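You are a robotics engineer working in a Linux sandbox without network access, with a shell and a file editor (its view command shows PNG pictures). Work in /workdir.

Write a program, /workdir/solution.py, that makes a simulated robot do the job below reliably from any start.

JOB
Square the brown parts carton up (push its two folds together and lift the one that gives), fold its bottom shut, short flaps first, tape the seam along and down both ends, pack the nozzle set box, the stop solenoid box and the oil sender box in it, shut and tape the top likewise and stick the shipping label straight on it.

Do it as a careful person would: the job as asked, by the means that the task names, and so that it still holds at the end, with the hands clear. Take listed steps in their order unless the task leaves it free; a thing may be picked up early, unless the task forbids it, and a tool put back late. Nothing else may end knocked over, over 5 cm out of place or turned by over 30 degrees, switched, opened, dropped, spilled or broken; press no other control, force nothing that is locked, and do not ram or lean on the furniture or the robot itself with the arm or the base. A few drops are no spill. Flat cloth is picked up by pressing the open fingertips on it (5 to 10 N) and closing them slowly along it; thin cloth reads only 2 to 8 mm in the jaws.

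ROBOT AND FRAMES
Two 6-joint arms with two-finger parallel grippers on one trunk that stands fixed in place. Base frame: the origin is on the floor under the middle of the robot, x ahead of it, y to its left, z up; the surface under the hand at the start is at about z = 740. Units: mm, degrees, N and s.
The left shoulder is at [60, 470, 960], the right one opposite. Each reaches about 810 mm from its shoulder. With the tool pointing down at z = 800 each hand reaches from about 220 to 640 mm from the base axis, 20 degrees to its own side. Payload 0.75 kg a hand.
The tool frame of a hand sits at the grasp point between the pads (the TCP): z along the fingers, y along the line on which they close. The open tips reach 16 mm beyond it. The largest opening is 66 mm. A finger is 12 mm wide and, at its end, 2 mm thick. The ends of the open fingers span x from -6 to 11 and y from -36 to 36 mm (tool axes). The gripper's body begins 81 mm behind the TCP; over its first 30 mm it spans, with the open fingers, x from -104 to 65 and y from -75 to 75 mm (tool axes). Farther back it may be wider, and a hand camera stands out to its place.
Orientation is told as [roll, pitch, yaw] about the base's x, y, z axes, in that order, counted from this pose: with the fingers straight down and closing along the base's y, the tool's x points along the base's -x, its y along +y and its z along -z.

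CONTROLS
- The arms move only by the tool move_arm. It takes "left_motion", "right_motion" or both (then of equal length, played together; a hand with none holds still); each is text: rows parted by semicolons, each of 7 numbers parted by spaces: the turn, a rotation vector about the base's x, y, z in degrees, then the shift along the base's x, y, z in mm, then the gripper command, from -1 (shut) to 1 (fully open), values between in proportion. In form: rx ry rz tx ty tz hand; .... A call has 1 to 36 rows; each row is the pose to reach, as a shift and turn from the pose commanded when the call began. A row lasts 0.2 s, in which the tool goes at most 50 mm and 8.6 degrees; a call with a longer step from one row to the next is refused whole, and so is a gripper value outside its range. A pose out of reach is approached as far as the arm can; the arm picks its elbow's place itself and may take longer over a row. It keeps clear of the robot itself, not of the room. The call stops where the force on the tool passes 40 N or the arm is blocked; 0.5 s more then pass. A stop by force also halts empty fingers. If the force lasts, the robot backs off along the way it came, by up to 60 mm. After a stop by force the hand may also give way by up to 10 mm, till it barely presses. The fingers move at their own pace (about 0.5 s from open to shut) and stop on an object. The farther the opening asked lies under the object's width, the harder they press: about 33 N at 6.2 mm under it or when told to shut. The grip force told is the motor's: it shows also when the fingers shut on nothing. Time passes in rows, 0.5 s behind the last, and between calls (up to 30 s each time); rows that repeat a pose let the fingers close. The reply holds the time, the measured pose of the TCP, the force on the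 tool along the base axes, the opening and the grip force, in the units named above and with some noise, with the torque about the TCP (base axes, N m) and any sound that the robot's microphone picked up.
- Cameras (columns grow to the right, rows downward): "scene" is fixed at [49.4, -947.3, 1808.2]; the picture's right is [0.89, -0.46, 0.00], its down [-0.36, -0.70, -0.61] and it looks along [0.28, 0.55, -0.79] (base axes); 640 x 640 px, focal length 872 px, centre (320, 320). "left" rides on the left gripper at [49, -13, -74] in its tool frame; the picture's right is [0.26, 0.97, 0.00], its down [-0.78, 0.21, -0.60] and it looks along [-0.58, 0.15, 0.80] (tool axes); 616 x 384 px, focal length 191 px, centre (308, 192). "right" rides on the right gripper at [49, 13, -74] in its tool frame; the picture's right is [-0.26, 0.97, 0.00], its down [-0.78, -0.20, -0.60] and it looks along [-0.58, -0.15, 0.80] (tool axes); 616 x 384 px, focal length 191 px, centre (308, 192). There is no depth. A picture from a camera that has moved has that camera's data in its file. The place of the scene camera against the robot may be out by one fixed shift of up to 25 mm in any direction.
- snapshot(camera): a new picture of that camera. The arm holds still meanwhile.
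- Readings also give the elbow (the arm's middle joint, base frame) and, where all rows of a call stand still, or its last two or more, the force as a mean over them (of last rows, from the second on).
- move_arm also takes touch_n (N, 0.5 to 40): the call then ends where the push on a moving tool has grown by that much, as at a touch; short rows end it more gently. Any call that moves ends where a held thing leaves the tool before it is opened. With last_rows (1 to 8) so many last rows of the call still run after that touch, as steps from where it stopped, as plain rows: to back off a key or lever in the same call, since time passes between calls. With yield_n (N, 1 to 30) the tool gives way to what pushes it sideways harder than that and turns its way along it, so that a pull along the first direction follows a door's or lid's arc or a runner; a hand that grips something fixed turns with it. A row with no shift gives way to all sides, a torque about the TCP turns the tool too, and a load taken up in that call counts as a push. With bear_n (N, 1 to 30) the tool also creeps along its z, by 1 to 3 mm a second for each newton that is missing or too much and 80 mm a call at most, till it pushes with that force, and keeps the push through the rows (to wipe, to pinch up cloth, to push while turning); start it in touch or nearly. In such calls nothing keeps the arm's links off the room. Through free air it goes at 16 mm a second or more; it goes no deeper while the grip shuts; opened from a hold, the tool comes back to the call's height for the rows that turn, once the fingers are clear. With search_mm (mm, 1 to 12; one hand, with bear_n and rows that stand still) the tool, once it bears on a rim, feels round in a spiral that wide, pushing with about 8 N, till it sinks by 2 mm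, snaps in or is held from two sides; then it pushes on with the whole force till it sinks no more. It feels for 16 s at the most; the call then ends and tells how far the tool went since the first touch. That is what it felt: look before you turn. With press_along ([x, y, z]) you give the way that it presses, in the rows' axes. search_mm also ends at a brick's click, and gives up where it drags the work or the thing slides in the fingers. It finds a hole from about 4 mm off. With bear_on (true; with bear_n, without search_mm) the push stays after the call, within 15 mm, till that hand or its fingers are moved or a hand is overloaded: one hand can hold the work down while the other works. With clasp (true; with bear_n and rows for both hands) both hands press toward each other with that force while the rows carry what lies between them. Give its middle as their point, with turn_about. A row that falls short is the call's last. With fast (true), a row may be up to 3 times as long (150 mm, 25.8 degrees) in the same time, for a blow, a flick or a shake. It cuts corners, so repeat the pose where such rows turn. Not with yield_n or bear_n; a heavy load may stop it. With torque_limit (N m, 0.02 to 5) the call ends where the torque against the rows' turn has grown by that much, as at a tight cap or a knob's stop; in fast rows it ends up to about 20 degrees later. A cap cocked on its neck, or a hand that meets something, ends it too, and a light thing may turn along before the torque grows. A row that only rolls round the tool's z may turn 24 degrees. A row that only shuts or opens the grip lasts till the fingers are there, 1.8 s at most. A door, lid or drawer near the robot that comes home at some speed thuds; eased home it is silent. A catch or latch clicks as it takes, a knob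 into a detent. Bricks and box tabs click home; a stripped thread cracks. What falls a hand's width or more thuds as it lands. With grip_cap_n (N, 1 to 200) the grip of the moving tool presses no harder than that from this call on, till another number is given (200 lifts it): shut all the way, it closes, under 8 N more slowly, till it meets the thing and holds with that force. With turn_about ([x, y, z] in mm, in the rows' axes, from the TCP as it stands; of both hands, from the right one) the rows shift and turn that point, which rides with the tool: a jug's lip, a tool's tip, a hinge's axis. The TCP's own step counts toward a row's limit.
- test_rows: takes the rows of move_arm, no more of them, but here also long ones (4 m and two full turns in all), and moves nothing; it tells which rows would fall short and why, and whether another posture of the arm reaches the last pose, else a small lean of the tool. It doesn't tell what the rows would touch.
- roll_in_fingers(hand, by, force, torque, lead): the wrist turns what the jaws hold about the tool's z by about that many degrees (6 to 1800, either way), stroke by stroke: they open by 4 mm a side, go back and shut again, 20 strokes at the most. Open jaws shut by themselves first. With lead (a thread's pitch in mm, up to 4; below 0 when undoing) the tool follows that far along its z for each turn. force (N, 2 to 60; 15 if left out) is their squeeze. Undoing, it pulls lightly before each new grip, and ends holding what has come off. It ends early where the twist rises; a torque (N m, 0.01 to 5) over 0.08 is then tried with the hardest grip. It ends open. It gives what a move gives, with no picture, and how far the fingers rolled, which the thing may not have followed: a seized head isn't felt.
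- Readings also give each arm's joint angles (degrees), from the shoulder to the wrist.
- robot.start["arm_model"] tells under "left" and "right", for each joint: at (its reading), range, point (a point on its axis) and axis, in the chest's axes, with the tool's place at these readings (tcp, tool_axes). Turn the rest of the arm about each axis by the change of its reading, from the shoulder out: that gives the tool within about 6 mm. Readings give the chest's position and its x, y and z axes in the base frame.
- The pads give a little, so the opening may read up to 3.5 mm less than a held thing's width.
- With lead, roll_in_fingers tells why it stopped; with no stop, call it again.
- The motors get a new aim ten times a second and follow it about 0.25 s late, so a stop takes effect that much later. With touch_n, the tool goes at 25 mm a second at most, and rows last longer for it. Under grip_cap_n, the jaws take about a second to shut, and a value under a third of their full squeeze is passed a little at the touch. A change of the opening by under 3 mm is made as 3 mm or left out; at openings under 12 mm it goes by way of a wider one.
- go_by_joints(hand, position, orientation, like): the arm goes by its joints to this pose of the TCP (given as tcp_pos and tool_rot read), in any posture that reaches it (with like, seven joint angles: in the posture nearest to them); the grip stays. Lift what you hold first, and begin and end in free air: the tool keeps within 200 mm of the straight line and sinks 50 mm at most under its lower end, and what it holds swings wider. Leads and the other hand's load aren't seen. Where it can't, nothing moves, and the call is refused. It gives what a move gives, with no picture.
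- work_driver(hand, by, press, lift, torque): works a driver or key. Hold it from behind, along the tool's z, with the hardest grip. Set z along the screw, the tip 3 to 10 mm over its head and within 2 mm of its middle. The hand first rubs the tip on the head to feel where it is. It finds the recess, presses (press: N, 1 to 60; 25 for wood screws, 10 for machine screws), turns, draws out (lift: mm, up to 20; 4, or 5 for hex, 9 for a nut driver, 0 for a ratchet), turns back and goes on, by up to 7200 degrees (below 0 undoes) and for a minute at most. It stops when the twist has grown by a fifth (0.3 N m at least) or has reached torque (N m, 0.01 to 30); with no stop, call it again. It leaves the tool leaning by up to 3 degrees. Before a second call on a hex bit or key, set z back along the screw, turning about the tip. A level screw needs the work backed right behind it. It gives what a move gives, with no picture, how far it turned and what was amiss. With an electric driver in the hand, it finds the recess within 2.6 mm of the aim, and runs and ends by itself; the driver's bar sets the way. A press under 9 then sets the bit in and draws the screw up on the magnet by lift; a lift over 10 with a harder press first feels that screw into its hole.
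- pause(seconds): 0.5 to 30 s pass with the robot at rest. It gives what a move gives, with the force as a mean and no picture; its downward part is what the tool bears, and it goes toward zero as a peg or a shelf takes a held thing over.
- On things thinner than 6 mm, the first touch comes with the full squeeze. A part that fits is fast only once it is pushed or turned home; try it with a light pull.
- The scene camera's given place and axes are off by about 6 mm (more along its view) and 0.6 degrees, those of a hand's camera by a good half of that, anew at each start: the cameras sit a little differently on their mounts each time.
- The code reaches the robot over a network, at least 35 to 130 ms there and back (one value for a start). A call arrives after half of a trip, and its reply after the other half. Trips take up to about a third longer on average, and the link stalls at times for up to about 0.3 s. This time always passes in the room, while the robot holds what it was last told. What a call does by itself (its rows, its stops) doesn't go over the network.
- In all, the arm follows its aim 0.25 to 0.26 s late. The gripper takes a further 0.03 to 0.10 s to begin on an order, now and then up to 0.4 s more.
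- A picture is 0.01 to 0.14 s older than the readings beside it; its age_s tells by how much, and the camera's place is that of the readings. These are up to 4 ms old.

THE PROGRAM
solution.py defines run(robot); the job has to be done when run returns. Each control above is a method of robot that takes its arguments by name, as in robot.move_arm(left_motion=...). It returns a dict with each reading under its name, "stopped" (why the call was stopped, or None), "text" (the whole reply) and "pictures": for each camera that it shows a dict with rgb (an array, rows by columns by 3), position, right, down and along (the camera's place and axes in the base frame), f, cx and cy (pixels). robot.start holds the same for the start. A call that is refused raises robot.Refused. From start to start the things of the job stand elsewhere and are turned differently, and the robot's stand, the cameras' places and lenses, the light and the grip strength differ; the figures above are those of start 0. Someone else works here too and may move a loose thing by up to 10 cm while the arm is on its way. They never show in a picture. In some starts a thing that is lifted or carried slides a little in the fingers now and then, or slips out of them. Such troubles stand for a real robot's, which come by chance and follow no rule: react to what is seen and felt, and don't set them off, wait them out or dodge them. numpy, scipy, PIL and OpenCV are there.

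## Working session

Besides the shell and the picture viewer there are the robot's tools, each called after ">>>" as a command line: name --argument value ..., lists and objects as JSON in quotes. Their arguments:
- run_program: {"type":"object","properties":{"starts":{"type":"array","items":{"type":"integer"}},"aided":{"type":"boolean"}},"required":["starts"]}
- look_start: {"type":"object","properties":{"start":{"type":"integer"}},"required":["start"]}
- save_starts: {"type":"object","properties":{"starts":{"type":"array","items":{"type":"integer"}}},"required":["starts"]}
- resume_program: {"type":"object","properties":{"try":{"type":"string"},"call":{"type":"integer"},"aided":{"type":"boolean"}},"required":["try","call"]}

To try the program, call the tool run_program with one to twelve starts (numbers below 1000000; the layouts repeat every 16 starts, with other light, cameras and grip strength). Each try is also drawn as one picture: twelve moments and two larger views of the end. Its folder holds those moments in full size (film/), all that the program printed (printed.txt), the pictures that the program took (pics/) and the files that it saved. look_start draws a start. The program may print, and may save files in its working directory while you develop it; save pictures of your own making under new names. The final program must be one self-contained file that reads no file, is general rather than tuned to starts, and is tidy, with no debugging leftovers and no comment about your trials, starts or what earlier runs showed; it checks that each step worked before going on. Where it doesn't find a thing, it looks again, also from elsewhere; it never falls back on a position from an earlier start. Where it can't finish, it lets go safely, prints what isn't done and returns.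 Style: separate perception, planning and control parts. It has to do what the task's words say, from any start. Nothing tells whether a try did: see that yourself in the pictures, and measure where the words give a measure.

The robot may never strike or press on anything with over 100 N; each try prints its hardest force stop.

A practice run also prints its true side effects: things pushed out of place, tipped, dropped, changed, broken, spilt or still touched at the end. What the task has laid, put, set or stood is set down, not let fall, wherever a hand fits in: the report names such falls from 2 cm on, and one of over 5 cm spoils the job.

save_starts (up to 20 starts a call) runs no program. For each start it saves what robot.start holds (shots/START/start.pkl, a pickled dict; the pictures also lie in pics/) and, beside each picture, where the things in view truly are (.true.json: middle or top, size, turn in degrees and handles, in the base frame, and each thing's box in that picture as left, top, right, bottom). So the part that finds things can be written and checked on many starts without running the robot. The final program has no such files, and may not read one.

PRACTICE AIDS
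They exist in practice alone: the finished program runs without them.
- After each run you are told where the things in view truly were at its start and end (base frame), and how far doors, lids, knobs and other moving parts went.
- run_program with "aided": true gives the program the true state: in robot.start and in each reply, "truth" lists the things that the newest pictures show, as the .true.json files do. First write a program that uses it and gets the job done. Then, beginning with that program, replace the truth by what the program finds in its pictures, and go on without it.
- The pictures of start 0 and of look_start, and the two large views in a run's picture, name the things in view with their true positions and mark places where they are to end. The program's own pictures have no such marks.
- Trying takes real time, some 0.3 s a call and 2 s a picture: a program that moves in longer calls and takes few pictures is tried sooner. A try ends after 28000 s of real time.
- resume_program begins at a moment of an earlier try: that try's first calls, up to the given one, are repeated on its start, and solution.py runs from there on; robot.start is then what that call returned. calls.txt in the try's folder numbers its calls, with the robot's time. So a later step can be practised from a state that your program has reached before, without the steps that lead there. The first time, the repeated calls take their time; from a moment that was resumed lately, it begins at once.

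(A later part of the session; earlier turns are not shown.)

```bash
cd /workdir; cat src/plan.py
```

```text
# ======================================================================================
# Planning: reach and room
# ======================================================================================

HAND_POINTS = filled(HAND_BODY)
FINGER_POINTS = filled(finger_wedges(0)[:1])


def facing(bearing, pitch=0.0):
    """The tool pointing down, pitched forward along a bearing."""
    return turn(Z, bearing) @ turn(Y, -pitch) @ TOOL_DOWN


def within_reach(hand, p, R, spare=25.0):
    short = spare - reach_left(hand, p, R)
    return p + max(short, 0) * unit(SHOULDER[hand] + WRIST_TO_TIP * R[:, 2] - p)


def lifted(pose, by):
    return (pose[0] + by * Z, *pose[1:])


def raised(hand, pose, level):
    """The pose brought up to a level, and in towards the shoulder if it would be out of reach there."""
    p, R = vec(*pose[0][:2], max(level, pose[0][2])), pose[1]
    wrist = p - WRIST_TO_TIP * R[:, 2] - SHOULDER[hand]
    spare = math.sqrt((UPPER_ARM + FOREARM - 15) ** 2 - wrist[2] ** 2) - norm(wrist[:2])
    return (p + min(spare, 0) * unit(wrist * (1, 1, 0)), *pose[1:])


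def strain(hand, pose):
    """Zero for a pose that the arm takes with ease; grows towards and beyond its limits."""
    q = inverse_kinematics(hand, *pose[:2])
    beyond = np.maximum(JOINT_RANGE[:, 0] + 12 - q, q - JOINT_RANGE[:, 1] + 12).clip(0).sum()
    return max(0.0, 25 - reach_left(hand, *pose[:2])) + 2 * beyond + max(0.0, 15 - q[4])


def hand_points(pose):
    finger = FINGER_POINTS + Y * pose[2] / 2
    return placed(np.vstack([HAND_POINTS, finger, finger * (1, -1, 1)]), *pose[:2])


class Obstacle(Frame):
    """An upright block that stands on the table, widened all round by a radius."""

    def __init__(self, pose, xs, ys, top, radius=0.0):
        super().__init__((*pose[:2], 0), pose[2])
        self.low, self.high, self.top, self.radius = vec(xs[0], ys[0]), vec(xs[1], ys[1]), top, radius

    def distance(self, points):
        local = self.local(points)
        aside = np.maximum(self.low - local[:, :2], local[:, :2] - self.high)
        aside = np.hypot(*aside.clip(0).T) + aside.max(axis=1).clip(None, 0) - self.radius
        above = local[:, 2] - self.top
        return float((np.hypot(aside.clip(0), above.clip(0)) + np.maximum(aside, above).clip(None, 0)).min())


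ROBOT_STAND = Obstacle((0, 0, 0), (-300, 180), (-900, 900), 820)
BACK_OF_BENCH = Obstacle((0, 0, 0), (690, 1500), (-900, 900), 1100)


def obstacles_of(name, pose):
    if name in BOXES:
        _, length, width, height = BOXES[name]
        return [Obstacle(pose, (-length / 2, length / 2), (-width / 2, width / 2), TABLE + height)]
    if name == GUN:
        return [Obstacle(pose, (-153, -15), (-32, -3), 786), Obstacle(pose, (37, 37), (7, 7), 797, 55),
                Obstacle(pose, (70, 142), (-52, -30), 797, 14)]
    if name == LABEL:
        return [Obstacle(pose, (-27, 93), (-59, 59), 820), Obstacle(pose, (-51, 0), (-32, 32), 820)]
    return [Obstacle(pose, (-99, 241), (-122, 122), TABLE + 12)]


def room_of(poses, *names):
    return [ROBOT_STAND, BACK_OF_BENCH] + [part for name in names for part in obstacles_of(name, poses[name])]


def crowding(points, room, margin=15.0):
    return sum(max(0.0, margin - obstacle.distance(points)) for obstacle in room)


def cheapest(options, *costs):
    """The option with the least sum of costs, and that sum. Later costs are reckoned only where they may matter."""
    best = None, np.inf
    for total, option in sorted(((costs[0](option), option) for option in options), key=lambda pair: pair[0]):
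        for cost in costs[1:]:
            total += cost(option) if total < best[1] else 0
        if total < best[1]:
            best = option, total
    return best


def product(*ranges):
    return list(itertools.product(*ranges))


def on_bench(pose, z=TABLE):
    return Frame((*pose[:2], z), pose[2])


# ======================================================================================
# Planning: looking
# ======================================================================================

def viewpoint(hand, target, bearing, pitch, distance):
    """A pose from which the hand's camera sees the target clear of the fingers."""
    R = facing(bearing, pitch)
    p = vec(*target) - R @ (vec(49, 0, -90) + distance * vec(-sin(13), 0, cos(13)))
    return within_reach(hand, p, R), R, FULL_OPENING


# For each hand: the target's x and y, the bearing, the pitch and the distance.
SURVEY = [((330, 200, 0, 0, 440), (330, -330, 0, 0, 440)),
          ((540, 150, 0, 18, 470), (520, -380, 0, 15, 450)),
          ((400, 100, 45, 10, 400), (420, -380, -50, 10, 400)),
          ((430, 20, -45, 15, 420), (420, -170, 45, 15, 420)),
          ((400, -30, -90, 20, 420), (400, -220, 90, 20, 400)),
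          ((420, -100, -75, 42, 520), (420, -120, 70, 40, 500))]


REST = {"left": (vec(300, 330, 1010), TOOL_DOWN, FULL_OPENING), "right": (vec(300, -400, 1010), TOOL_DOWN, FULL_OPENING)}


def survey_poses(variant=0):
    return [{hand: viewpoint(hand, (x + 25 * variant, y, TABLE), bearing, pitch, distance + 30 * variant)
             for hand, (x, y, bearing, pitch, distance) in zip(HANDS, pair)} for pair in SURVEY]


def side_views(target, variant=0):
    """Both hands look at a target from their own sides."""
    bearing, pitch, distance = ((65, 30, 400), (40, 30, 400), (85, 42, 430))[variant % 3]
    return {hand: viewpoint(hand, target - MIRROR[hand] * 30 * Y, MIRROR[hand] * bearing, pitch, distance)
            for hand in HANDS}


# ======================================================================================
# Planning: squaring the carton
# ======================================================================================

FOLD_LEVEL = 7.8


def flat_presser(carton):
    """The open right hand, upright over the fold on which the flat carton turns most easily."""
    return carton.at(103, 0, 10), facing(carton.yaw + 90), FULL_OPENING


def fold_stop(carton, u, z, tilt=20.0):
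    """The shut left fingertips beside the fold that stays down, given by their front and their lowest edge."""
    R = tool_axes(carton.x * sin(tilt) - Z * cos(tilt), carton.y)
    return carton.at(u - 2.3 * cos(tilt), 0, z + 8.4 * sin(tilt)), R, 0


def astride_fold(carton, tilt):
    return tool_axes(-carton.x * sin(tilt) - Z * cos(tilt), Z * sin(tilt) - carton.x * cos(tilt))


def fold_lifter(carton, angle, squeeze, z, tilt=25.0):
    """The open right hand with its lower fingertip on the fold that gives, once that has risen to an angle."""
    R = astride_fold(carton, tilt)
    tip = carton.at(100 + 140 * cos(angle) - squeeze, 0, z + 140 * sin(angle) + 2 * sin(tilt))
    return tip + R[:, 1] * FULL_OPENING / 2, R, FULL_OPENING


def top_presser(carton, angle, press):
    """From there the hand leans over, so that its other fingertip bears on the upper wall instead."""
    R = astride_fold(carton, -9)
    return carton.at(36 + 140 * cos(angle), 0, 7.5 + 140 * sin(angle) - press) - R[:, 1] * FULL_OPENING / 2, R, FULL_OPENING


def tube_grip(carton, depth, rise=0.0, pitch=0.0, opening=FULL_OPENING):
    """The right hand level along the lying carton, astride its upper wall, `depth` past the flap's edge."""
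    return carton.at(15, depth - 122, 145 + rise), turn(carton.x, -pitch) @ tool_axes(carton.y, -Z), opening


def wall_grip(pose, lift, opening=0.0):
    """That same grip once the carton stands on the edges of its top flaps."""
    return on_bench(pose, UPTURNED_TOP).at(-15, -HALF_WIDTH, FLAP - HALF_CARD - 82 + lift), facing(pose[2]), opening


def upturning_way(tube, goal):
    return [tube_grip(tube, 82, 55, 0, 0), tube_grip(tube, 96, 125, 35, 0), tube_grip(tube, 125, 120, 75, 0),
            raised("right", wall_grip(goal, 55), 0), wall_grip(goal, 15)]


def squaring_poses(carton):
    return [("left", fold_stop(carton, -113, 0)), ("left", fold_stop(carton, -95, 0)),
            ("right", fold_lifter(carton, 0, -12, 0)), ("right", fold_lifter(carton, 45, -25, 0)),
            ("right", top_presser(carton, 135, 5)), ("right", flat_presser(carton)),
            ("right", tube_grip(carton, 82)), ("right", tube_grip(carton, -12, 3, 24))]


FLAT_POINTS = filled(FLAT_SOLIDS)
LEANING_POINTS = np.array([(-104 - k, v, k) for k in range(0, 101, 12) for v in range(-122, 123, 15)], float)


def flat_way(start, end, count):
    """Poses of the flat carton as it is slid and turned about its middle."""
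    a, b = (on_bench(pose).at(71, 0) for pose in (start, end))
    middles = [Frame(a + (b - a) * share, start[2] + wrap(end[2] - start[2]) * share)
               for share in np.linspace(0, 1, count + 1)[1:]]
    return [vec(*middle.at(-71, 0)[:2], middle.yaw) for middle in middles]


def squaring_space(start, end):
    return np.vstack([*(on_bench(pose).place(FLAT_POINTS) for pose in flat_way(start, end, 4)),
                      on_bench(end).place(LEANING_POINTS),
                      *(hand_points(pose) for _, pose in squaring_poses(on_bench(end)))])


def squaring_place(poses):
    """Where the flat carton is best squared: the boxes can be moved aside, the gun and the feeder stay."""
    start, fixed = tuple(poses[CARTON]), room_of(poses, GUN, LABEL)
    boxes = room_of(poses, *BOXES)[2:]
    places = [start] + product(range(355, 440, 15), range(-220, 26, 12), range(-114, -49, 8))
    return vec(*cheapest(places, lambda v: 0.1 * abs(v[0] - 400) + 0.3 * abs(v[2] + 90) + 0.02 * abs(v[1] - start[1]),
                         lambda v: 6 * (v != start) + sum(strain(*pose) for pose in squaring_poses(on_bench(v))),
                         lambda v: crowding(squaring_space(start, v), fixed, 20),
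                         lambda v: 5 * sum(box.distance(squaring_space(start, v)) < 12 for box in boxes))[0])


# ======================================================================================
# Planning: moving the boxes
# ======================================================================================

Hold = collections.namedtuple("Hold", "hand flip pitch roll offset")
ROLLS = (0, -9, 9, -18, 18)


def box_grip(name, pose, hold, back=0.0, lift=0.0, opening=FULL_OPENING):
    """The hand astride a box, or `back` from there along the fingers."""
    width, height = BOXES[name][2:]
    R = turn(Z, pose[2] + hold.flip) @ turn(X, hold.roll) @ facing(0, hold.pitch)
    along = hold.offset * cos(hold.flip)
    return on_bench(pose).at(along, 0, height - 0.4 * width + lift) - back * R[:, 2], R, opening


def box_points(name, pose, lift=0.0):
    return filled([box_model(name)(pose)[0][1]]) + lift * Z


def grip_cost(name, pose, hold, room):
    grip = box_grip(name, pose, hold)
    cost = strain(hold.hand, grip) + strain(hold.hand, box_grip(name, pose, hold, 70)) / 2
    if cost > 60:
        return 2 * cost
    points = hand_points(grip)
    return cost + 2 * crowding(points, room, 8) + 2 * max(0.0, TABLE + 4 - points[:, 2].min())


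def holds_for(name, pose, room, count):
    """The best few ways to take a box, each with its cost."""
    length = BOXES[name][1]
    holds = [Hold(*values) for values in product(HANDS, (0, 180), range(-45, 46, 15), ROLLS, (0, -length / 5, length / 5))]
    holds = [hold for hold in holds if reach_left(hold.hand, *box_grip(name, pose, hold)[:2]) > 0]
    rated = [(0.15 * abs(hold.pitch) + 0.7 * abs(hold.roll) + 0.2 * abs(hold.offset)
              + grip_cost(name, pose, hold, room), hold) for hold in holds]
    return [pair for hand in HANDS for flip in (0, 180)
            for pair in sorted(pair for pair in rated if pair[1][:2] == (hand, flip))[:count]]


def plan_carry(name, poses, room, spots, *spot_costs):
    """A hold and a spot for a box: what costs least of taking it, setting it down and having it there."""
    start, holds = poses[name], holds_for(name, poses[name], room, 2)
    spot_cost = functools.lru_cache(None)(lambda spot: sum(cost(spot) for cost in spot_costs)
                                          + 2 * crowding(box_points(name, spot), room, 22))
    (_, hold), spot = cheapest(product(holds, spots),
                               lambda o: o[0][0] + 0.02 * norm(start[:2] - o[1][:2]) + 0.02 * abs(wrap(start[2] - o[1][2])),
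                               lambda o: spot_cost(o[1]),
                               lambda o: grip_cost(name, o[1], o[0][1]._replace(roll=0), room))[0]
    return hold, vec(*spot)


def carrying_way(name, start, end, hold, room):
    """Hand poses from the lift to above the spot, as low as the room allows."""
    first, last = box_grip(name, start, hold._replace(roll=0)), box_grip(name, end, hold._replace(roll=0))
    twist = np.diff([MIRROR[hold.hand] * (q[0] - q[5]) for q in
                     (inverse_kinematics(hold.hand, *pose[:2]) for pose in (first, last))])[0]
    change = vec(*(end - start)[:2], twist + wrap(end[2] - start[2] - twist))
    places = [start + change * share for share in np.linspace(0, 1, 9)]
    for lift in (22, 65, 100, 205):
        way = [box_grip(name, place, hold._replace(roll=0), lift=lift, opening=0) for place in places]
        points = [box_points(name, place, lift) for place in places] + [hand_points(pose) for pose in way]
        if all(obstacle.distance(np.vstack(points)) > 8 for obstacle in room[2:]):
            break
    return [raised(hold.hand, pose, 0) for pose in way]


def parking_spots():
    return product(range(280, 581, 30), range(-120, 301, 30), range(-180, 180, 45))


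def parking_cost(name, space):
    def cost(spot):
        box, top = obstacles_of(name, spot)[0], vec(*spot[:2], TABLE + 20)
        return 4 * max(0.0, 15 - box.distance(space)) + 0.3 * max(0.0, 25 - reach_left("left", top, TOOL_DOWN))
    return cost


# ======================================================================================
# Planning: flaps. `mouth` is the frame on top of the walls, its x along the seam and away from the robot.
# ======================================================================================

def end_folder(mouth, hand, inside, height, opening):
    """A hand across its end of the carton, with the inner finger that far inside the wall."""
    side = MIRROR[hand]
    p = mouth.at(side * (HALF_LENGTH - inside + opening / 2), side * 22, height)
    return p, facing(mouth.yaw + side * 90, 12), opening


def side_folder(mouth, hand, inside, height, tilt=22.0, along=0.0):
    """A hand on its own side of the carton, with both fingertips along the long flap."""
    side = MIRROR[hand]
    return mouth.at(along, side * (inside - HALF_WIDTH), height), facing(mouth.yaw - side * 90, -tilt), 50


def seam_holder(mouth, along, height):
    """The left hand from the near end, a fingertip on each long flap."""
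    return mouth.at(along, 0, height), facing(mouth.yaw, 40), 60


def edge_holder(mouth, aside, height, tilt=55.0):
    """The left hand from its side, pressing on the flap beside the tape."""
    return mouth.at(30, aside, height), facing(mouth.yaw - 90, tilt), 40


# ======================================================================================
# Planning: the tape gun
# ======================================================================================

def gun_grip(pose, back=0.0):
    R = facing(pose[2], 10)
    return on_bench(pose, GUN_LEVEL).place(GUN_GRIP) + (TIP - back) * R[:, 2], R, 50


class HeldGun:
    """Poses of the right hand that put the gun's roller somewhere."""

    def __init__(self, slip):
        origin, self.axes = gun_in_hand(slip)
        self.roller = origin + self.axes @ GUN_ROLLER

    def hand_pose(self, roller, axes):
        R = axes @ self.axes.T
        return roller - R @ self.roller, R, 0

    def lying(self, pose, lift):
        return self.hand_pose(on_bench(pose, GUN_LEVEL + lift).place(GUN_ROLLER), turn(Z, pose[2]))

    def rolling(self, mouth, along, height, lean, swing=0.0):
        """The roller over the seam, the handle leaning away from the robot by `lean`."""
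        return self.hand_pose(mouth.at(along, 0, height),
                              turn(Z, mouth.yaw + swing) @ np.column_stack([-Z, X, -Y]) @ turn(Z, -lean))

    def through_straight_wrist(self, mouth, along, height):
        """Poses that lean the gun towards the robot through the one pose at which the wrist can turn over."""
        def bend(v):
            q = inverse_kinematics("right", *self.rolling(mouth, along, height, *v)[:2])
            return q[4] * cos(q[3]), q[4] * sin(q[3])

        lean, swing = least_squares(bend, (-45, 0)).x
        return [self.rolling(mouth, along, height, lean + more, swing) for more in (15, 4, -4, -12)]


def gun_showings(mouth):
    """Poses in which the left camera sees the gun's face against the table, and then its edge along the seam."""
    gun, place = HeldGun(np.zeros(6)), vec(470, -290, 35)
    return [dict(right=gun.lying(place, 95), left=viewpoint("left", (490, -260, 860), -70, 40, 420)),
            dict(right=gun.rolling(mouth, 95, 75, 0), left=viewpoint("left", mouth.at(105, 0, 130), mouth.yaw - 8, 50, 270))]


# ======================================================================================
# Planning: turning the carton over, and packing it
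# ======================================================================================

def clasper(bench, hand, along, height, gap, turned):
    """A shut hand, nearly level, on its own side wall. Both roll together to turn the carton end over end."""
    side = -MIRROR[hand]
    R = tool_axes(-side * bench.y * cos(5) - Z * sin(5), side * bench.x)
    R = turn(R[:, 2], -side * (turned + 12)) @ R
    return bench.at(along, side * gap, height) - 3 * R[:, 0], R, 0


def end_grip(bench, depth, rise=0.0, pitch=0.0, opening=0.0):
    """The right hand astride the upper end wall of the tipped carton, `depth` past the flap's edge."""
    p = bench.at(depth - 118, 0, 2 * HALF_LENGTH + HALF_CARD + rise)
    return p, turn(bench.y, pitch) @ tool_axes(bench.x, -Z), opening


def upright_grip(pose, lift, opening=0.0):
    """That same grip once the carton stands on its bottom."""
    return on_bench(pose, UPRIGHT_TOP).at(HALF_LENGTH, 0, -19 + lift), facing(pose[2] + 90), opening


# The boxes lie side by side across the carton and leave its near end free, where a flap is to be creased.
# For each: how far along the carton, and how far the hand leans to get there.
PLACES = {"nozzle set box": (-29, 3), "stop solenoid box": (62, -21), "oil sender box": (17, 0)}
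PACKING_PITCH = -10


def packing_hold(name, pose, room):
    """The best way for the left hand to take a box such that it fits into the carton with it, and its cost."""
    holds = [Hold("left", *values, BOXES[name][1] / 6) for values in product((0, 180), PACKING_PITCH + vec(0, 7, -7), ROLLS)]
    return cheapest(holds, lambda hold: 0.7 * abs(hold.pitch - PACKING_PITCH) + 0.7 * abs(hold.roll),
                    lambda hold: grip_cost(name, pose, hold, room))


def in_carton(name, mouth, hold, lift, opening=0.0):
    along, lean = PLACES[name]
    pose = (*mouth.at(along, 0)[:2], mouth.yaw + 90)
    lift += 4 * HALF_CARD + BOXES[name][2] / 2 * abs(sin(lean))
    return box_grip(name, pose, Hold("left", 0, PACKING_PITCH, lean, hold.offset), lift=lift, opening=opening)


def standing_obstacle(pose):
    return Obstacle(pose, (-106, 106), (-140, 140), UPTURNED_TOP)


# ======================================================================================
# Planning: where the standing carton is worked on
# ======================================================================================

STANDING_POINTS = filled([block((-106, 106), (-76, 76), (0, 50, 100))])
GUN_POINTS = filled([block((100, 160), (-32, 32), (35, 100)), block((160, 265), (-32, 32), (90, 150))])


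def taping_place(poses):
    room = room_of(poses, GUN, LABEL)
    return vec(*cheapest(product(range(352, 363, 5), range(-100, -59, 8), (-20,)), lambda v: abs(v[0] - 362) + 0.2 * abs(v[1] + 68),
                         lambda v: crowding(on_bench(v).place(np.vstack([STANDING_POINTS, GUN_POINTS])), room, 28))[0])


def packing_place(poses):
    def reach(place):
        mouth = on_bench(place, UPRIGHT_TOP)
        packing = [in_carton(name, mouth, Hold("left", 0, 0, 0, BOXES[name][1] / 6), lift) for name in BOXES for lift in (0, 150)]
        return sum(strain("left", pose) for pose in packing) + strain("right", end_folder(mouth, "right", -16, 88, 6))

    room = room_of(poses, GUN, LABEL)
    return vec(*cheapest(product(range(322, 351, 7), range(-60, 11, 10), (-20, -10)), lambda v: 0.2 * abs(v[0] - 350) + 0.1 * v[1],
                         reach, lambda v: 3 * crowding(on_bench(v).place(STANDING_POINTS), room, 25))[0])


def work_space(taping, packing):
    """Points over the part of the table that the carton and the hands around it take up."""
    return np.vstack([on_bench(taping).place(filled([block((-135, 165), (-200, 110), (0, 40))])),
                      on_bench(packing).place(filled([block((-125, 125), (-100, 165), (0, 40))]))])
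```

```bash
cd /workdir; cat src/job.py
```

```text
# ======================================================================================
# The job
# ======================================================================================

CLEAR_LEVEL = 960.0


class Unfinished(Exception):
    pass


class Worker:
    """Looking and getting about, which every step of the job needs."""

    def __init__(self, robot):
        self.rig = Rig(robot)
        self.left, self.right = self.rig.left, self.rig.right
        self.eyes, self.poses, self.mouth = None, {}, None

    def pictures(self, *cameras):
        return [self.eyes.picture(shot) for shot in self.rig.shoot(*cameras)]

    def rise(self, *hands):
        low = {hand: raised(hand, self.rig.arms[hand].goal, CLEAR_LEVEL) for hand in hands
               if self.rig.arms[hand].goal[0][2] < CLEAR_LEVEL - 5}
        if low:
            self.rig.move(free=True, **low)

    def hop(self, **poses):
        """Up, across and down to the given poses. A hand that is not named goes to its rest; None keeps it still."""
        poses = {hand: pose for hand, pose in {**REST, **poses}.items() if pose is not None}
        moving = {hand: pose for hand, pose in poses.items()
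                  if steps_needed(self.rig.arms[hand].goal, pose, 8, 3) > 1 or pose is not REST[hand]}
        for _ in range(2):
            self.rise(*moving)
            if not moving or self.rig.travel(**{hand: raised(hand, pose, CLEAR_LEVEL) for hand, pose in moving.items()}):
                break
        low = {hand: pose for hand, pose in moving.items() if pose[0][2] < CLEAR_LEVEL}
        if low and not self.rig.move(free=True, **low):
            raise Unfinished("something is in the way of the hands")

    def look(self, target, finder):
        """Looks at a place from more and more sides till the finder gives something."""
        pictures = []
        for variant in range(3):
            self.hop(**side_views(vec(*target), variant))
            pictures += self.pictures(*HANDS, "scene")
            found = finder(pictures)
            if found is not None:
                return found
        return None

    def overview(self, variant):
        shots = []
        for i, poses in enumerate(survey_poses(variant)):
            self.hop(**poses)
            shots += self.rig.shoot(*HANDS, *["scene"] * (i % 4 == 0))
        return shots

    def locate(self, name):
        """Finds a thing on the table near where it was last seen, else anywhere."""
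        last = self.poses[name]
        pose = self.look((*last[:2], TABLE), lambda pictures: FINDERS[name](pictures, around(last, 180)))
        for variant in range(2):
            if pose is None:
                pose = FINDERS[name]([self.eyes.picture(shot) for shot in self.overview(variant)])
        if pose is None:
            raise Unfinished(f"the {name} is nowhere to be seen")
        self.poses[name] = pose

    def still_there(self, name, hand, tolerance):
        """Looks from where the hand hovers, and takes the thing's pose from that if it has hardly changed."""
        last = self.poses[name]
        fit = Fit(MODELS[name], last, (8, 8, 5), self.pictures(hand, "scene"))
        pose = sure(fit)
        if pose is None or norm((pose - last)[:2]) > tolerance or abs(pose[2] - last[2]) > 12:
            return False
        self.poses[name] = pose
        return True

    def survey(self):
        """Finds everything, and calibrates the arms and cameras on it."""
        for variant in range(3):
            shots = self.overview(variant)
            self.eyes = Eyes(shots)
            self.eyes.calibrate(shots, [(flat_carton, spot_flat_carton([self.eyes.picture(shot) for shot in shots]))])
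            pictures = [self.eyes.picture(shot) for shot in shots]
            found = {name: finder(pictures) for name, finder in FINDERS.items()}
            found = {name: pose for name, pose in found.items() if pose is not None}
            if CARTON in found:
                fit = self.eyes.calibrate(shots, [(MODELS[name], pose) for name, pose in found.items()])
                self.poses.update(zip(found, fit.values.reshape(-1, 3)))
                if len(self.poses) == len(FINDERS) and fit.agreement > 0.75:
                    for hand, arm in self.rig.arms.items():
                        arm.correct(self.eyes.offsets[hand])
                    return
        raise Unfinished("not found: " + ", ".join(name for name in FINDERS if name not in self.poses))

    def room(self, but=()):
        if self.mouth is not None:
            return room_of(self.poses, *(name for name in self.poses if name not in (*but, CARTON))) + [standing_obstacle(self.mouth)]
        return room_of(self.poses, *(name for name in self.poses if name not in but))


class Job(Worker):

    # ---- boxes

    def take_box(self, name, hold):
        """False if the box isn't where it was thought to be, or isn't caught."""
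        hand, arm = hold.hand, self.rig.arms[hold.hand]
        self.hop(**{hand: raised(hand, box_grip(name, self.poses[name], hold, 85), 0)})
        if not self.still_there(name, hand, 15):
            return False
        pose = self.poses[name]
        self.rig.settle(**{hand: box_grip(name, pose, hold, 35)})
        self.rig.move(step=12, **{hand: box_grip(name, pose, hold)})
        if norm(arm.lag()) < 9:
            self.rig.move(dwell=3, **{hand: (None, None, 0)})
            if self.holds_box(name, hand):
                return True
        self.rig.move(dwell=2, **{hand: (None, None, FULL_OPENING)})
        self.rig.move(free=True, **{hand: box_grip(name, pose, hold, 60)})
        return False

    def holds_box(self, name, hand):
        return -6 < self.rig.arms[hand].width - BOXES[name][2] < 4

    def carry_box(self, name, spots, *spot_costs):
        for _ in range(4):
            room = self.room(but=[name])
            hold, spot = plan_carry(name, self.poses, room, spots, *spot_costs)
            hand, level = hold.hand, hold._replace(roll=0)
            if self.take_box(name, hold):
                self.rig.move(step=25, free=True, **{hand: carrying_way(name, self.poses[name], spot, hold, room)})
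                if self.holds_box(name, hand):
                    self.rig.move(step=15, **{hand: box_grip(name, spot, level, lift=10, opening=0)})
                    self.rig.move(step=5, **{hand: box_grip(name, spot, level, lift=-4, opening=0)})
                    self.rig.move(dwell=2, **{hand: box_grip(name, spot, level, lift=-1)})
                    self.rig.move(step=20, free=True, **{hand: raised(hand, box_grip(name, spot, level, 85), 0)})
                    self.poses[name] = spot
                    if self.still_there(name, hand, 15):
                        return
            self.locate(name)
        raise Unfinished(f"the {name} can't be moved")

    def clear_space(self, space):
        for name in BOXES:
            if obstacles_of(name, self.poses[name])[0].distance(space) < 10:
                self.carry_box(name, parking_spots(), parking_cost(name, space))

    # ---- squaring

    def slide_flat_carton(self):
        """Makes room, and slides the flat carton to where both hands can get at its folds."""
        self.station, self.packing = taping_place(self.poses), packing_place(self.poses)
        log('hold places', self.station, self.packing)
        place = squaring_place(self.poses)
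        for tolerance in (8, 10, 13, 17, 22, 28):
            self.clear_space(np.vstack([squaring_space(self.poses[CARTON], place), work_space(self.station, self.packing)]))
            start = self.poses[CARTON]
            if norm((start - place)[:2]) < tolerance and abs(start[2] - place[2]) < tolerance / 2.5:
                return
            p, R, opening = flat_presser(on_bench(start))
            self.hop(right=(p + 130 * Z, R, opening))
            if self.still_there(CARTON, "right", 25):
                way = [flat_presser(on_bench(pose)) for pose in (self.poses[CARTON], *flat_way(self.poses[CARTON], place, 6))]
                self.rig.move(right=(way[0][0] + 12 * Z, way[0][1]))
                depth = self.rig.press("right", way[0], -Z, 5)
                self.rig.move(right=[(p - depth * Z, R) for p, R, _ in way], step=15, swing=4, dwell=2)
                self.rig.move(right=(self.right.goal[0] + 0.8 * self.right.lag() * (1, 1, 0), None), step=5, dwell=1)
                self.rig.move(right=(self.right.p + 15 * Z, self.right.R), step=10, free=True)
                self.poses[CARTON] = place
            self.locate(CARTON)
        raise Unfinished("the flat carton doesn't slide to its place")

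    def feel_table(self, **poses):
        """Lowers the hands on to the table at these poses. Gives how much higher than thought they find it."""
        self.hop(**{hand: lifted(pose, 70) for hand, pose in poses.items()})
        self.rig.move(free=True, **{hand: lifted(pose, 10) for hand, pose in poses.items()})
        self.rig.move(step=4, dwell=1, **{hand: lifted(pose, -5) for hand, pose in poses.items()})
        return [self.rig.arms[hand].p[2] - pose[0][2] for hand, pose in poses.items()]

    def crack_open(self, carton, height):
        """Pushes the folds together and lifts the one that gives. It only gives to a push right on the creases."""
        move = self.rig.move
        low, level = self.feel_table(left=fold_stop(carton, -110, 0), right=fold_lifter(carton, 0, -12, 0))
        self.dbg("touch %.1f %.1f" % (low, level))
        level += height
        move(left=fold_stop(carton, -110, low + 1), right=fold_lifter(carton, 0, -10, level), free=True)
        self.rig.settle(1.0, right=fold_lifter(carton, 0, -4, level))
        show(self.rig, "settled %.1f" % (self.right.p[2] - fold_lifter(carton, 0, -4, level)[0][2]))
        move(left=[fold_stop(carton, -93, low), fold_stop(carton, -93, low - 6)], step=4)
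        way = [fold_lifter(carton, *step, level) for step in ((2, 4), (9, 11), (15, 15), (23, 10), (36, -1))]
        if move(right=way, step=4) and -self.right.lag() @ carton.x < 10 and self.right.force @ carton.x < 14:
            self.dbg("cracked")
            return True
        self.dbg("locked")
        move(right=[fold_lifter(carton, angle, -2, level) for angle in (25, 12, 2)], step=8)
        move(left=fold_stop(carton, -115, 15), right=fold_lifter(carton, 2, -20, level), free=True)
        return False

    def take_fold(self, carton, angle):
        """Brings the hands to the folds of a carton that is partly open."""
        self.hop(left=fold_stop(carton, -115, 70), right=fold_lifter(carton, angle, -25, 40))
        self.rig.move(left=[fold_stop(carton, -112, 10), fold_stop(carton, -100, 0)],
                      right=[fold_lifter(carton, angle, -18, -3), fold_lifter(carton, angle, 0, -3)], step=8)

    def overbend(self, carton, angle):
        """Leans the opening carton well past square, since card springs back."""
        move = self.rig.move
        move(right=[fold_lifter(carton, a, -1, 3) for a in np.linspace(angle, 92, 7)[1:]], step=8)
        self.dbg("92")
        move(right=[fold_lifter(carton, 92, -1, 1, 3), top_presser(carton, 92, 7)], swing=3, dwell=1)
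        self.dbg("over")
        move(left=[fold_stop(carton, -114, 25), fold_stop(carton, -170, CLEAR_LEVEL - TABLE)], free=True)
        move(right=[top_presser(carton, a, 7) for a in (100, 112, 124, 132, 137)], step=8, dwell=15)
        self.dbg("136")
        move(right=[top_presser(carton, *step) for step in ((128, 3), (114, 0), (102, -6), (96, -50))], step=8, free=True)
        self.dbg("released")

    def square_carton(self):
        self.tube = vec(*self.poses[CARTON], 0)
        heights = itertools.cycle(FOLD_LEVEL + vec(0, 1.5, -1.5))
        for _ in range(9):
            carton, angle = on_bench(self.tube), self.tube[3]
            if angle > 12:
                self.take_fold(carton, angle)
                self.overbend(carton, angle)
            elif self.crack_open(carton, next(heights)):
                self.overbend(carton, 36)
            guesses = [vec(*self.tube[:3], angle) for angle in (3, 30, 60, 90)]
            self.tube = self.look(carton.at(0, 0, 70), lambda pictures: find_tube(pictures, guesses))
            log("tube", self.tube)
            if self.tube is None:
                break
            if self.tube[3] > 86:
                return
        raise Unfinished("the carton doesn't open")

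    def stand_upturned(self):
        tube = on_bench(self.tube)
        move = self.rig.move
        self.hop(right=tube_grip(tube, -25, 80, 38))
        move(right=[tube_grip(tube, -20, 15, 28), tube_grip(tube, -8, 5, 24)], free=True)
        move(right=[tube_grip(tube, 50, -6, 22), tube_grip(tube, 80, -3, 12), tube_grip(tube, 82)], step=15, free=True)
        self.rig.settle(right=tube_grip(tube, 82))
        move(right=(None, None, 0), dwell=4)
        self.dbg("gripped")
        goal = self.station
        move(right=upturning_way(tube, goal), step=22, swing=6, free=True)
        self.dbg("hanging")
        move(right=wall_grip(goal, -6), step=5, dwell=1)
        self.dbg("down")
        move(right=wall_grip(goal, -2, 36), dwell=2)
        move(right=wall_grip(goal, 110, 36), step=25, free=True)
        self.top, self.mouth = UPTURNED_TOP, vec(*goal, *OPEN)
        self.see_carton()

    def see_carton(self):
        found = self.look((*self.mouth[:2], self.top - 50), lambda pictures: find_standing_carton(pictures, self.top, self.mouth))
        if found is None:
            raise Unfinished("the carton isn't standing where it should")
        self.mouth = found

    # ---- flaps

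    def frame(self):
        return on_bench(self.mouth, self.top)

    def both(self, pose_of, *steps):
        return {hand: [pose_of(self.frame(), hand, *step) for step in steps] for hand in HANDS}

    def fold_ends(self):
        """Pushes both short flaps in at once and creases them against their walls; by those, sets the carton right."""
        move, both = self.rig.move, functools.partial(self.both, end_folder)
        packed = self.top == UPRIGHT_TOP

        def pinches():
            return {hand: end_folder(self.frame(), hand, 3 + 0.9 * opening, -30, opening)
                    for hand, opening in zip(HANDS, (0, 29 * packed))}

        self.hop(**{hand: way[0] for hand, way in both((-16, 88, 6)).items()})
        move(**both((-16, 45, 6)), step=15, free=True)
        move(**both((10, 40, 60), (28, 30, 60), (38, 10, 60), (38, -28, 60)), step=8)
        move(**pinches(), step=5, dwell=10, grip_cap_n=15)
        self.mouth[:3] = self.station
        move(**pinches(), step=6, swing=2, dwell=30 if packed else 5)
        self.dbg("pinched")
        move(**both((34, -28, 60)), dwell=2, grip_cap_n=200)
        move(**both((34, 20, 60), (34, 90, 60)), step=20, free=True)
        self.mouth[3:5] = 90
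        self.see_carton()

    def fold_sides(self):
        move, both = self.rig.move, functools.partial(self.both, side_folder)
        self.hop(**{hand: way[0] for hand, way in both((-25, 92)).items()})
        move(**both((-25, 46)), step=15, free=True)
        move(**both((12, 46), (24, 41), (35, 26)), step=8)
        self.dbg("half")
        move(**both((42, 11), (45, -4)), step=6, dwell=10)
        self.dbg("flat")
        move(**both((40, 20), (25, 60), (0, 90)), step=20, free=True)
        self.dbg("sides")

    # ---- tape

    def take_gun(self):
        move = self.rig.move
        self.hop(right=gun_grip(self.poses[GUN], 130))
        self.still_there(GUN, "right", 15)
        pose = self.gun_home = self.poses[GUN]
        self.rig.settle(right=gun_grip(pose, 45))
        move(right=gun_grip(pose), step=10, free=True)
        move(right=(None, None, 0), dwell=5)
        self.dbg("gun")
        move(right=(self.right.p + 150 * Z, None), step=15, free=True)
        self.see_gun()

    def see_gun(self):
        pictures = []
        for poses in gun_showings(self.frame()):
            self.hop(**poses)
            pictures += [picture.relative_to(self.right.p, self.right.R) for picture in self.pictures("left", "scene")]
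        self.slip = find_held_gun(pictures)
        self.gun = HeldGun(self.slip)
        gun_err(self)

    def roll(self, *steps, **options):
        done = self.rig.move(right=[self.gun.rolling(self.frame(), *step) for step in steps], **{"step": 5, "swing": 4, **options})
        roll_dbg(self, steps[-1])
        return done

    def tape_first_half(self):
        mouth, move, roll = self.frame(), self.rig.move, self.roll
        self.rig.travel(left=seam_holder(mouth, -30, 85))
        move(left=seam_holder(mouth, -30, 50), free=True)
        move(left=seam_holder(mouth, -30, 5), step=8)
        self.rig.press("left", seam_holder(mouth, -30, 0), -Z, 14)
        self.dbg("held")
        roll((140, 40, 10), (134, -46, 10), step=25, free=True)
        roll((112, -50, 10), (85, -50, 10))
        roll((85, -15, 10), (100, 5, 10), (100, 22, 5))
        roll((85, 22, 0), (85, -3, 0))
        roll((25, -3, 0))
        move(left=[seam_holder(mouth, -35, 15), seam_holder(mouth, -70, 70)], step=15, free=True)
        move(left=[edge_holder(mouth, 150, 70), edge_holder(mouth, 100, 50), edge_holder(mouth, 45, 30)], free=True)
        self.rig.press("left", edge_holder(mouth, 45, 0), -Z, 10)
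        self.dbg("edge")

    def tape_second_half(self):
        mouth, move, roll = self.frame(), self.rig.move, self.roll
        over = self.gun.through_straight_wrist(mouth, 25, 25)
        move(right=[self.gun.rolling(mouth, 25, 25, 0), over[0]], step=20, swing=5, free=True)
        move(right=over[1:], step=45, swing=8.1, free=True)
        roll((32, 22, -55), step=20, free=True)
        roll((32, -8, -50), (15, -8, -50), (-5, -16, -50), (-30, -20, -50))
        roll((-85, -20, -50))
        roll((-125, -10, -50), (-130, -20, -56))
        roll((-98, -20, -56))
        roll((-98, -58, -54))
        roll((-98, -58, -42), swing=3)
        roll((-100, -60, -32), swing=3)
        roll((-104, -64, -22), swing=3)
        roll((-135, -64, -22))
        roll((-145, 70, -30), step=20, free=True)
        move(left=edge_holder(mouth, 75, 60), step=20, free=True)

    def put_gun_back(self):
        mouth, move = self.frame(), self.rig.move
        self.hop(right=None)
        over = self.gun.through_straight_wrist(mouth, -20, 80)
        move(right=over[-1], step=30, swing=5, free=True)
        move(right=over[-2::-1], step=45, swing=8.1, free=True)
        move(right=self.gun.rolling(mouth, -20, 80, 0), free=True)
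        self.hop(right=self.gun.lying(self.gun_home, 25))
        move(right=self.gun.lying(self.gun_home, -5), step=5)
        self.dbg("laid", "right")
        move(right=(None, None, 50), dwell=3)
        move(right=(self.right.p + 15 * Z, None), step=10)
        move(right=(self.right.p + 130 * Z, None), free=True)
        self.still_there(GUN, "right", 30)
        self.see_carton()

    # ---- turning over

    def tip_over(self):
        move, bench = self.rig.move, on_bench(self.mouth)

        def both(*steps):
            return {hand: [clasper(bench, hand, *step) for step in steps] for hand in HANDS}

        self.hop(**{hand: way[0] for hand, way in both((-35, 230, 105, 0)).items()})
        move(**both((-35, 140, 92, 0)), free=True)
        self.rig.settle(**{hand: way[0] for hand, way in both((-35, 140, 86, 0)).items()})
        move(**both((-35, 140, 69, 0)), step=4)
        self.dbg("clasped")
        move(**both((-35, 165, 69, 0)), step=10)
        move(**both(*((-35 + 50 * k, 165 + 55 * sin(180 * k) - 5 * k, 69, 90 * k) for k in np.linspace(0, 1, 13)[1:])), swing=8)
        self.dbg("turned")
        move(**both((15, 134, 69, 90)), step=4)
        move(**both((15, 136, 92, 90)), step=8, free=True)
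        move(**both((15, 300, 120, 90)), free=True)
        guess = vec(*bench.at(-3, 0)[:2], bench.yaw)
        self.tipped = self.look(bench.at(0, 0, 100), lambda pictures: find_tipped_carton(pictures, guess))
        log("tipped", guess, self.tipped, true_carton(self))

    def stand_upright(self):
        move, bench, goal = self.rig.move, on_bench(self.tipped), self.packing
        self.hop(right=end_grip(bench, -40, 55, 30, 50))
        move(right=end_grip(bench, -22, 0, 10, 50), free=True)
        move(right=[end_grip(bench, 20, 0, 5, 50), end_grip(bench, 70, 0, 0, 50)], step=15, free=True)
        self.rig.settle(right=end_grip(bench, 82, 0, 0, 50))
        move(right=(None, None, 0), dwell=4)
        self.dbg("gripped")
        move(right=[end_grip(bench, 82, 45), end_grip(bench, 110, 95, 35), end_grip(bench, 170, 65, 75), upright_grip(goal, 55),
                    upright_grip(goal, 15)], step=20, swing=5, free=True)
        self.dbg("hanging")
        move(right=upright_grip(goal, -3), step=5, dwell=1)
        self.dbg("down")
        move(right=upright_grip(goal, -1, 32), dwell=2)
        move(right=upright_grip(goal, 125, 32), step=25, free=True)
        self.top, self.mouth = UPRIGHT_TOP, vec(*goal, *OPEN)
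        self.see_carton()

    # ---- packing

    def spread_sides(self):
        move, both = self.rig.move, functools.partial(self.both, side_folder)
        self.hop(**{hand: way[0] for hand, way in both((18, 100)).items()})
        move(**both((18, 52)), step=15, free=True)
        move(**both((-10, 50), (-35, 37), (-48, 12), (-48, -3), (-44, -20)), step=8, dwell=10)
        self.dbg("spread")
        move(**both((-40, 15), (-25, 55), (-15, 110)), step=20, free=True)
        self.mouth[5:] = -60
        self.see_carton()

    def pack(self, name):
        move, mouth = self.rig.move, self.frame()
        self.locate(name)
        hold, cost = packing_hold(name, self.poses[name], self.room(but=[name]))
        log("hold", name, hold, cost)
        if cost > 25:
            room = self.room(but=[name])
            self.carry_box(name, parking_spots(), lambda spot: 3 * packing_hold(name, spot, room)[1])
            hold, cost = packing_hold(name, self.poses[name], room)
        if not self.take_box(name, hold):
            raise Unfinished("no box")
        move(left=box_grip(name, self.poses[name], hold, lift=40, opening=0), step=15, free=True)
        self.hop(left=in_carton(name, mouth, hold, 190))
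        self.rig.settle(left=in_carton(name, mouth, hold, 150))
        move(left=in_carton(name, mouth, hold, 15), step=15)
        self.dbg("in")
        move(left=in_carton(name, mouth, hold, -4), step=5, dwell=1)
        self.dbg("set")
        move(left=in_carton(name, mouth, hold, -2, BOXES[name][2] + 10), dwell=2)
        move(left=[in_carton(name, mouth, hold, lift, BOXES[name][2] + 10) for lift in (40, 190)], step=20, free=True)
        del self.poses[name]
        self.see_carton()
        box_dbg(self)

    def fold_sides_singly(self):
        mouth, move = self.frame(), self.rig.move
        way = [(-88, 2, 35), (-58, 6, 35), (-45, 34, 30), (-20, 46), (12, 46), (24, 41), (35, 26), (42, 11), (45, -4)]
        self.hop(left=side_folder(mouth, "left", -90, 60, 35), right=side_folder(mouth, "right", 42, 100, 22, 30))
        move(left=side_folder(mouth, "left", *way[0]), right=side_folder(mouth, "right", 42, -8, 22, 30), step=12)
        self.dbg("holding")
        move(left=[side_folder(mouth, "left", *step) for step in way[1:4]], step=8)
        self.dbg("up")
        move(left=[side_folder(mouth, "left", *step) for step in way[4:]], step=8)
        self.dbg("left")
        move(right=[side_folder(mouth, "right", *step) for step in ((42, 60, 22, 30), (-90, 60, 35), way[0])], step=25, free=True)
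        move(right=[side_folder(mouth, "right", *step) for step in way[1:]], step=8, dwell=10)
        self.dbg("right")
        move(**self.both(side_folder, (40, 20), (25, 60), (0, 90)), step=20, free=True)
        self.mouth[3:] = 90, 90, 48, 48
        self.see_carton()

    def steps(self):
        return [("find the things", self.survey), ("make room", self.slide_flat_carton),
                ("square the carton", self.square_carton), ("stand it bottom up", self.stand_upturned),
                ("ends", self.fold_ends), ("sides", self.fold_sides), ("see", self.see_carton), ("gun", self.take_gun),
                ("tape1", self.tape_first_half), ("tape2", self.tape_second_half), ("back", self.put_gun_back),
                ("tip", self.tip_over), ("upright", self.stand_upright), ("spread", self.spread_sides),
                *((name, functools.partial(self.pack, name)) for name in BOXES),
                ("ends", self.fold_ends), ("sides", self.fold_sides_singly), ("gun", self.take_gun),
                ("tape1", self.tape_first_half), ("tape2", self.tape_second_half), ("back", self.put_gun_back)]
```

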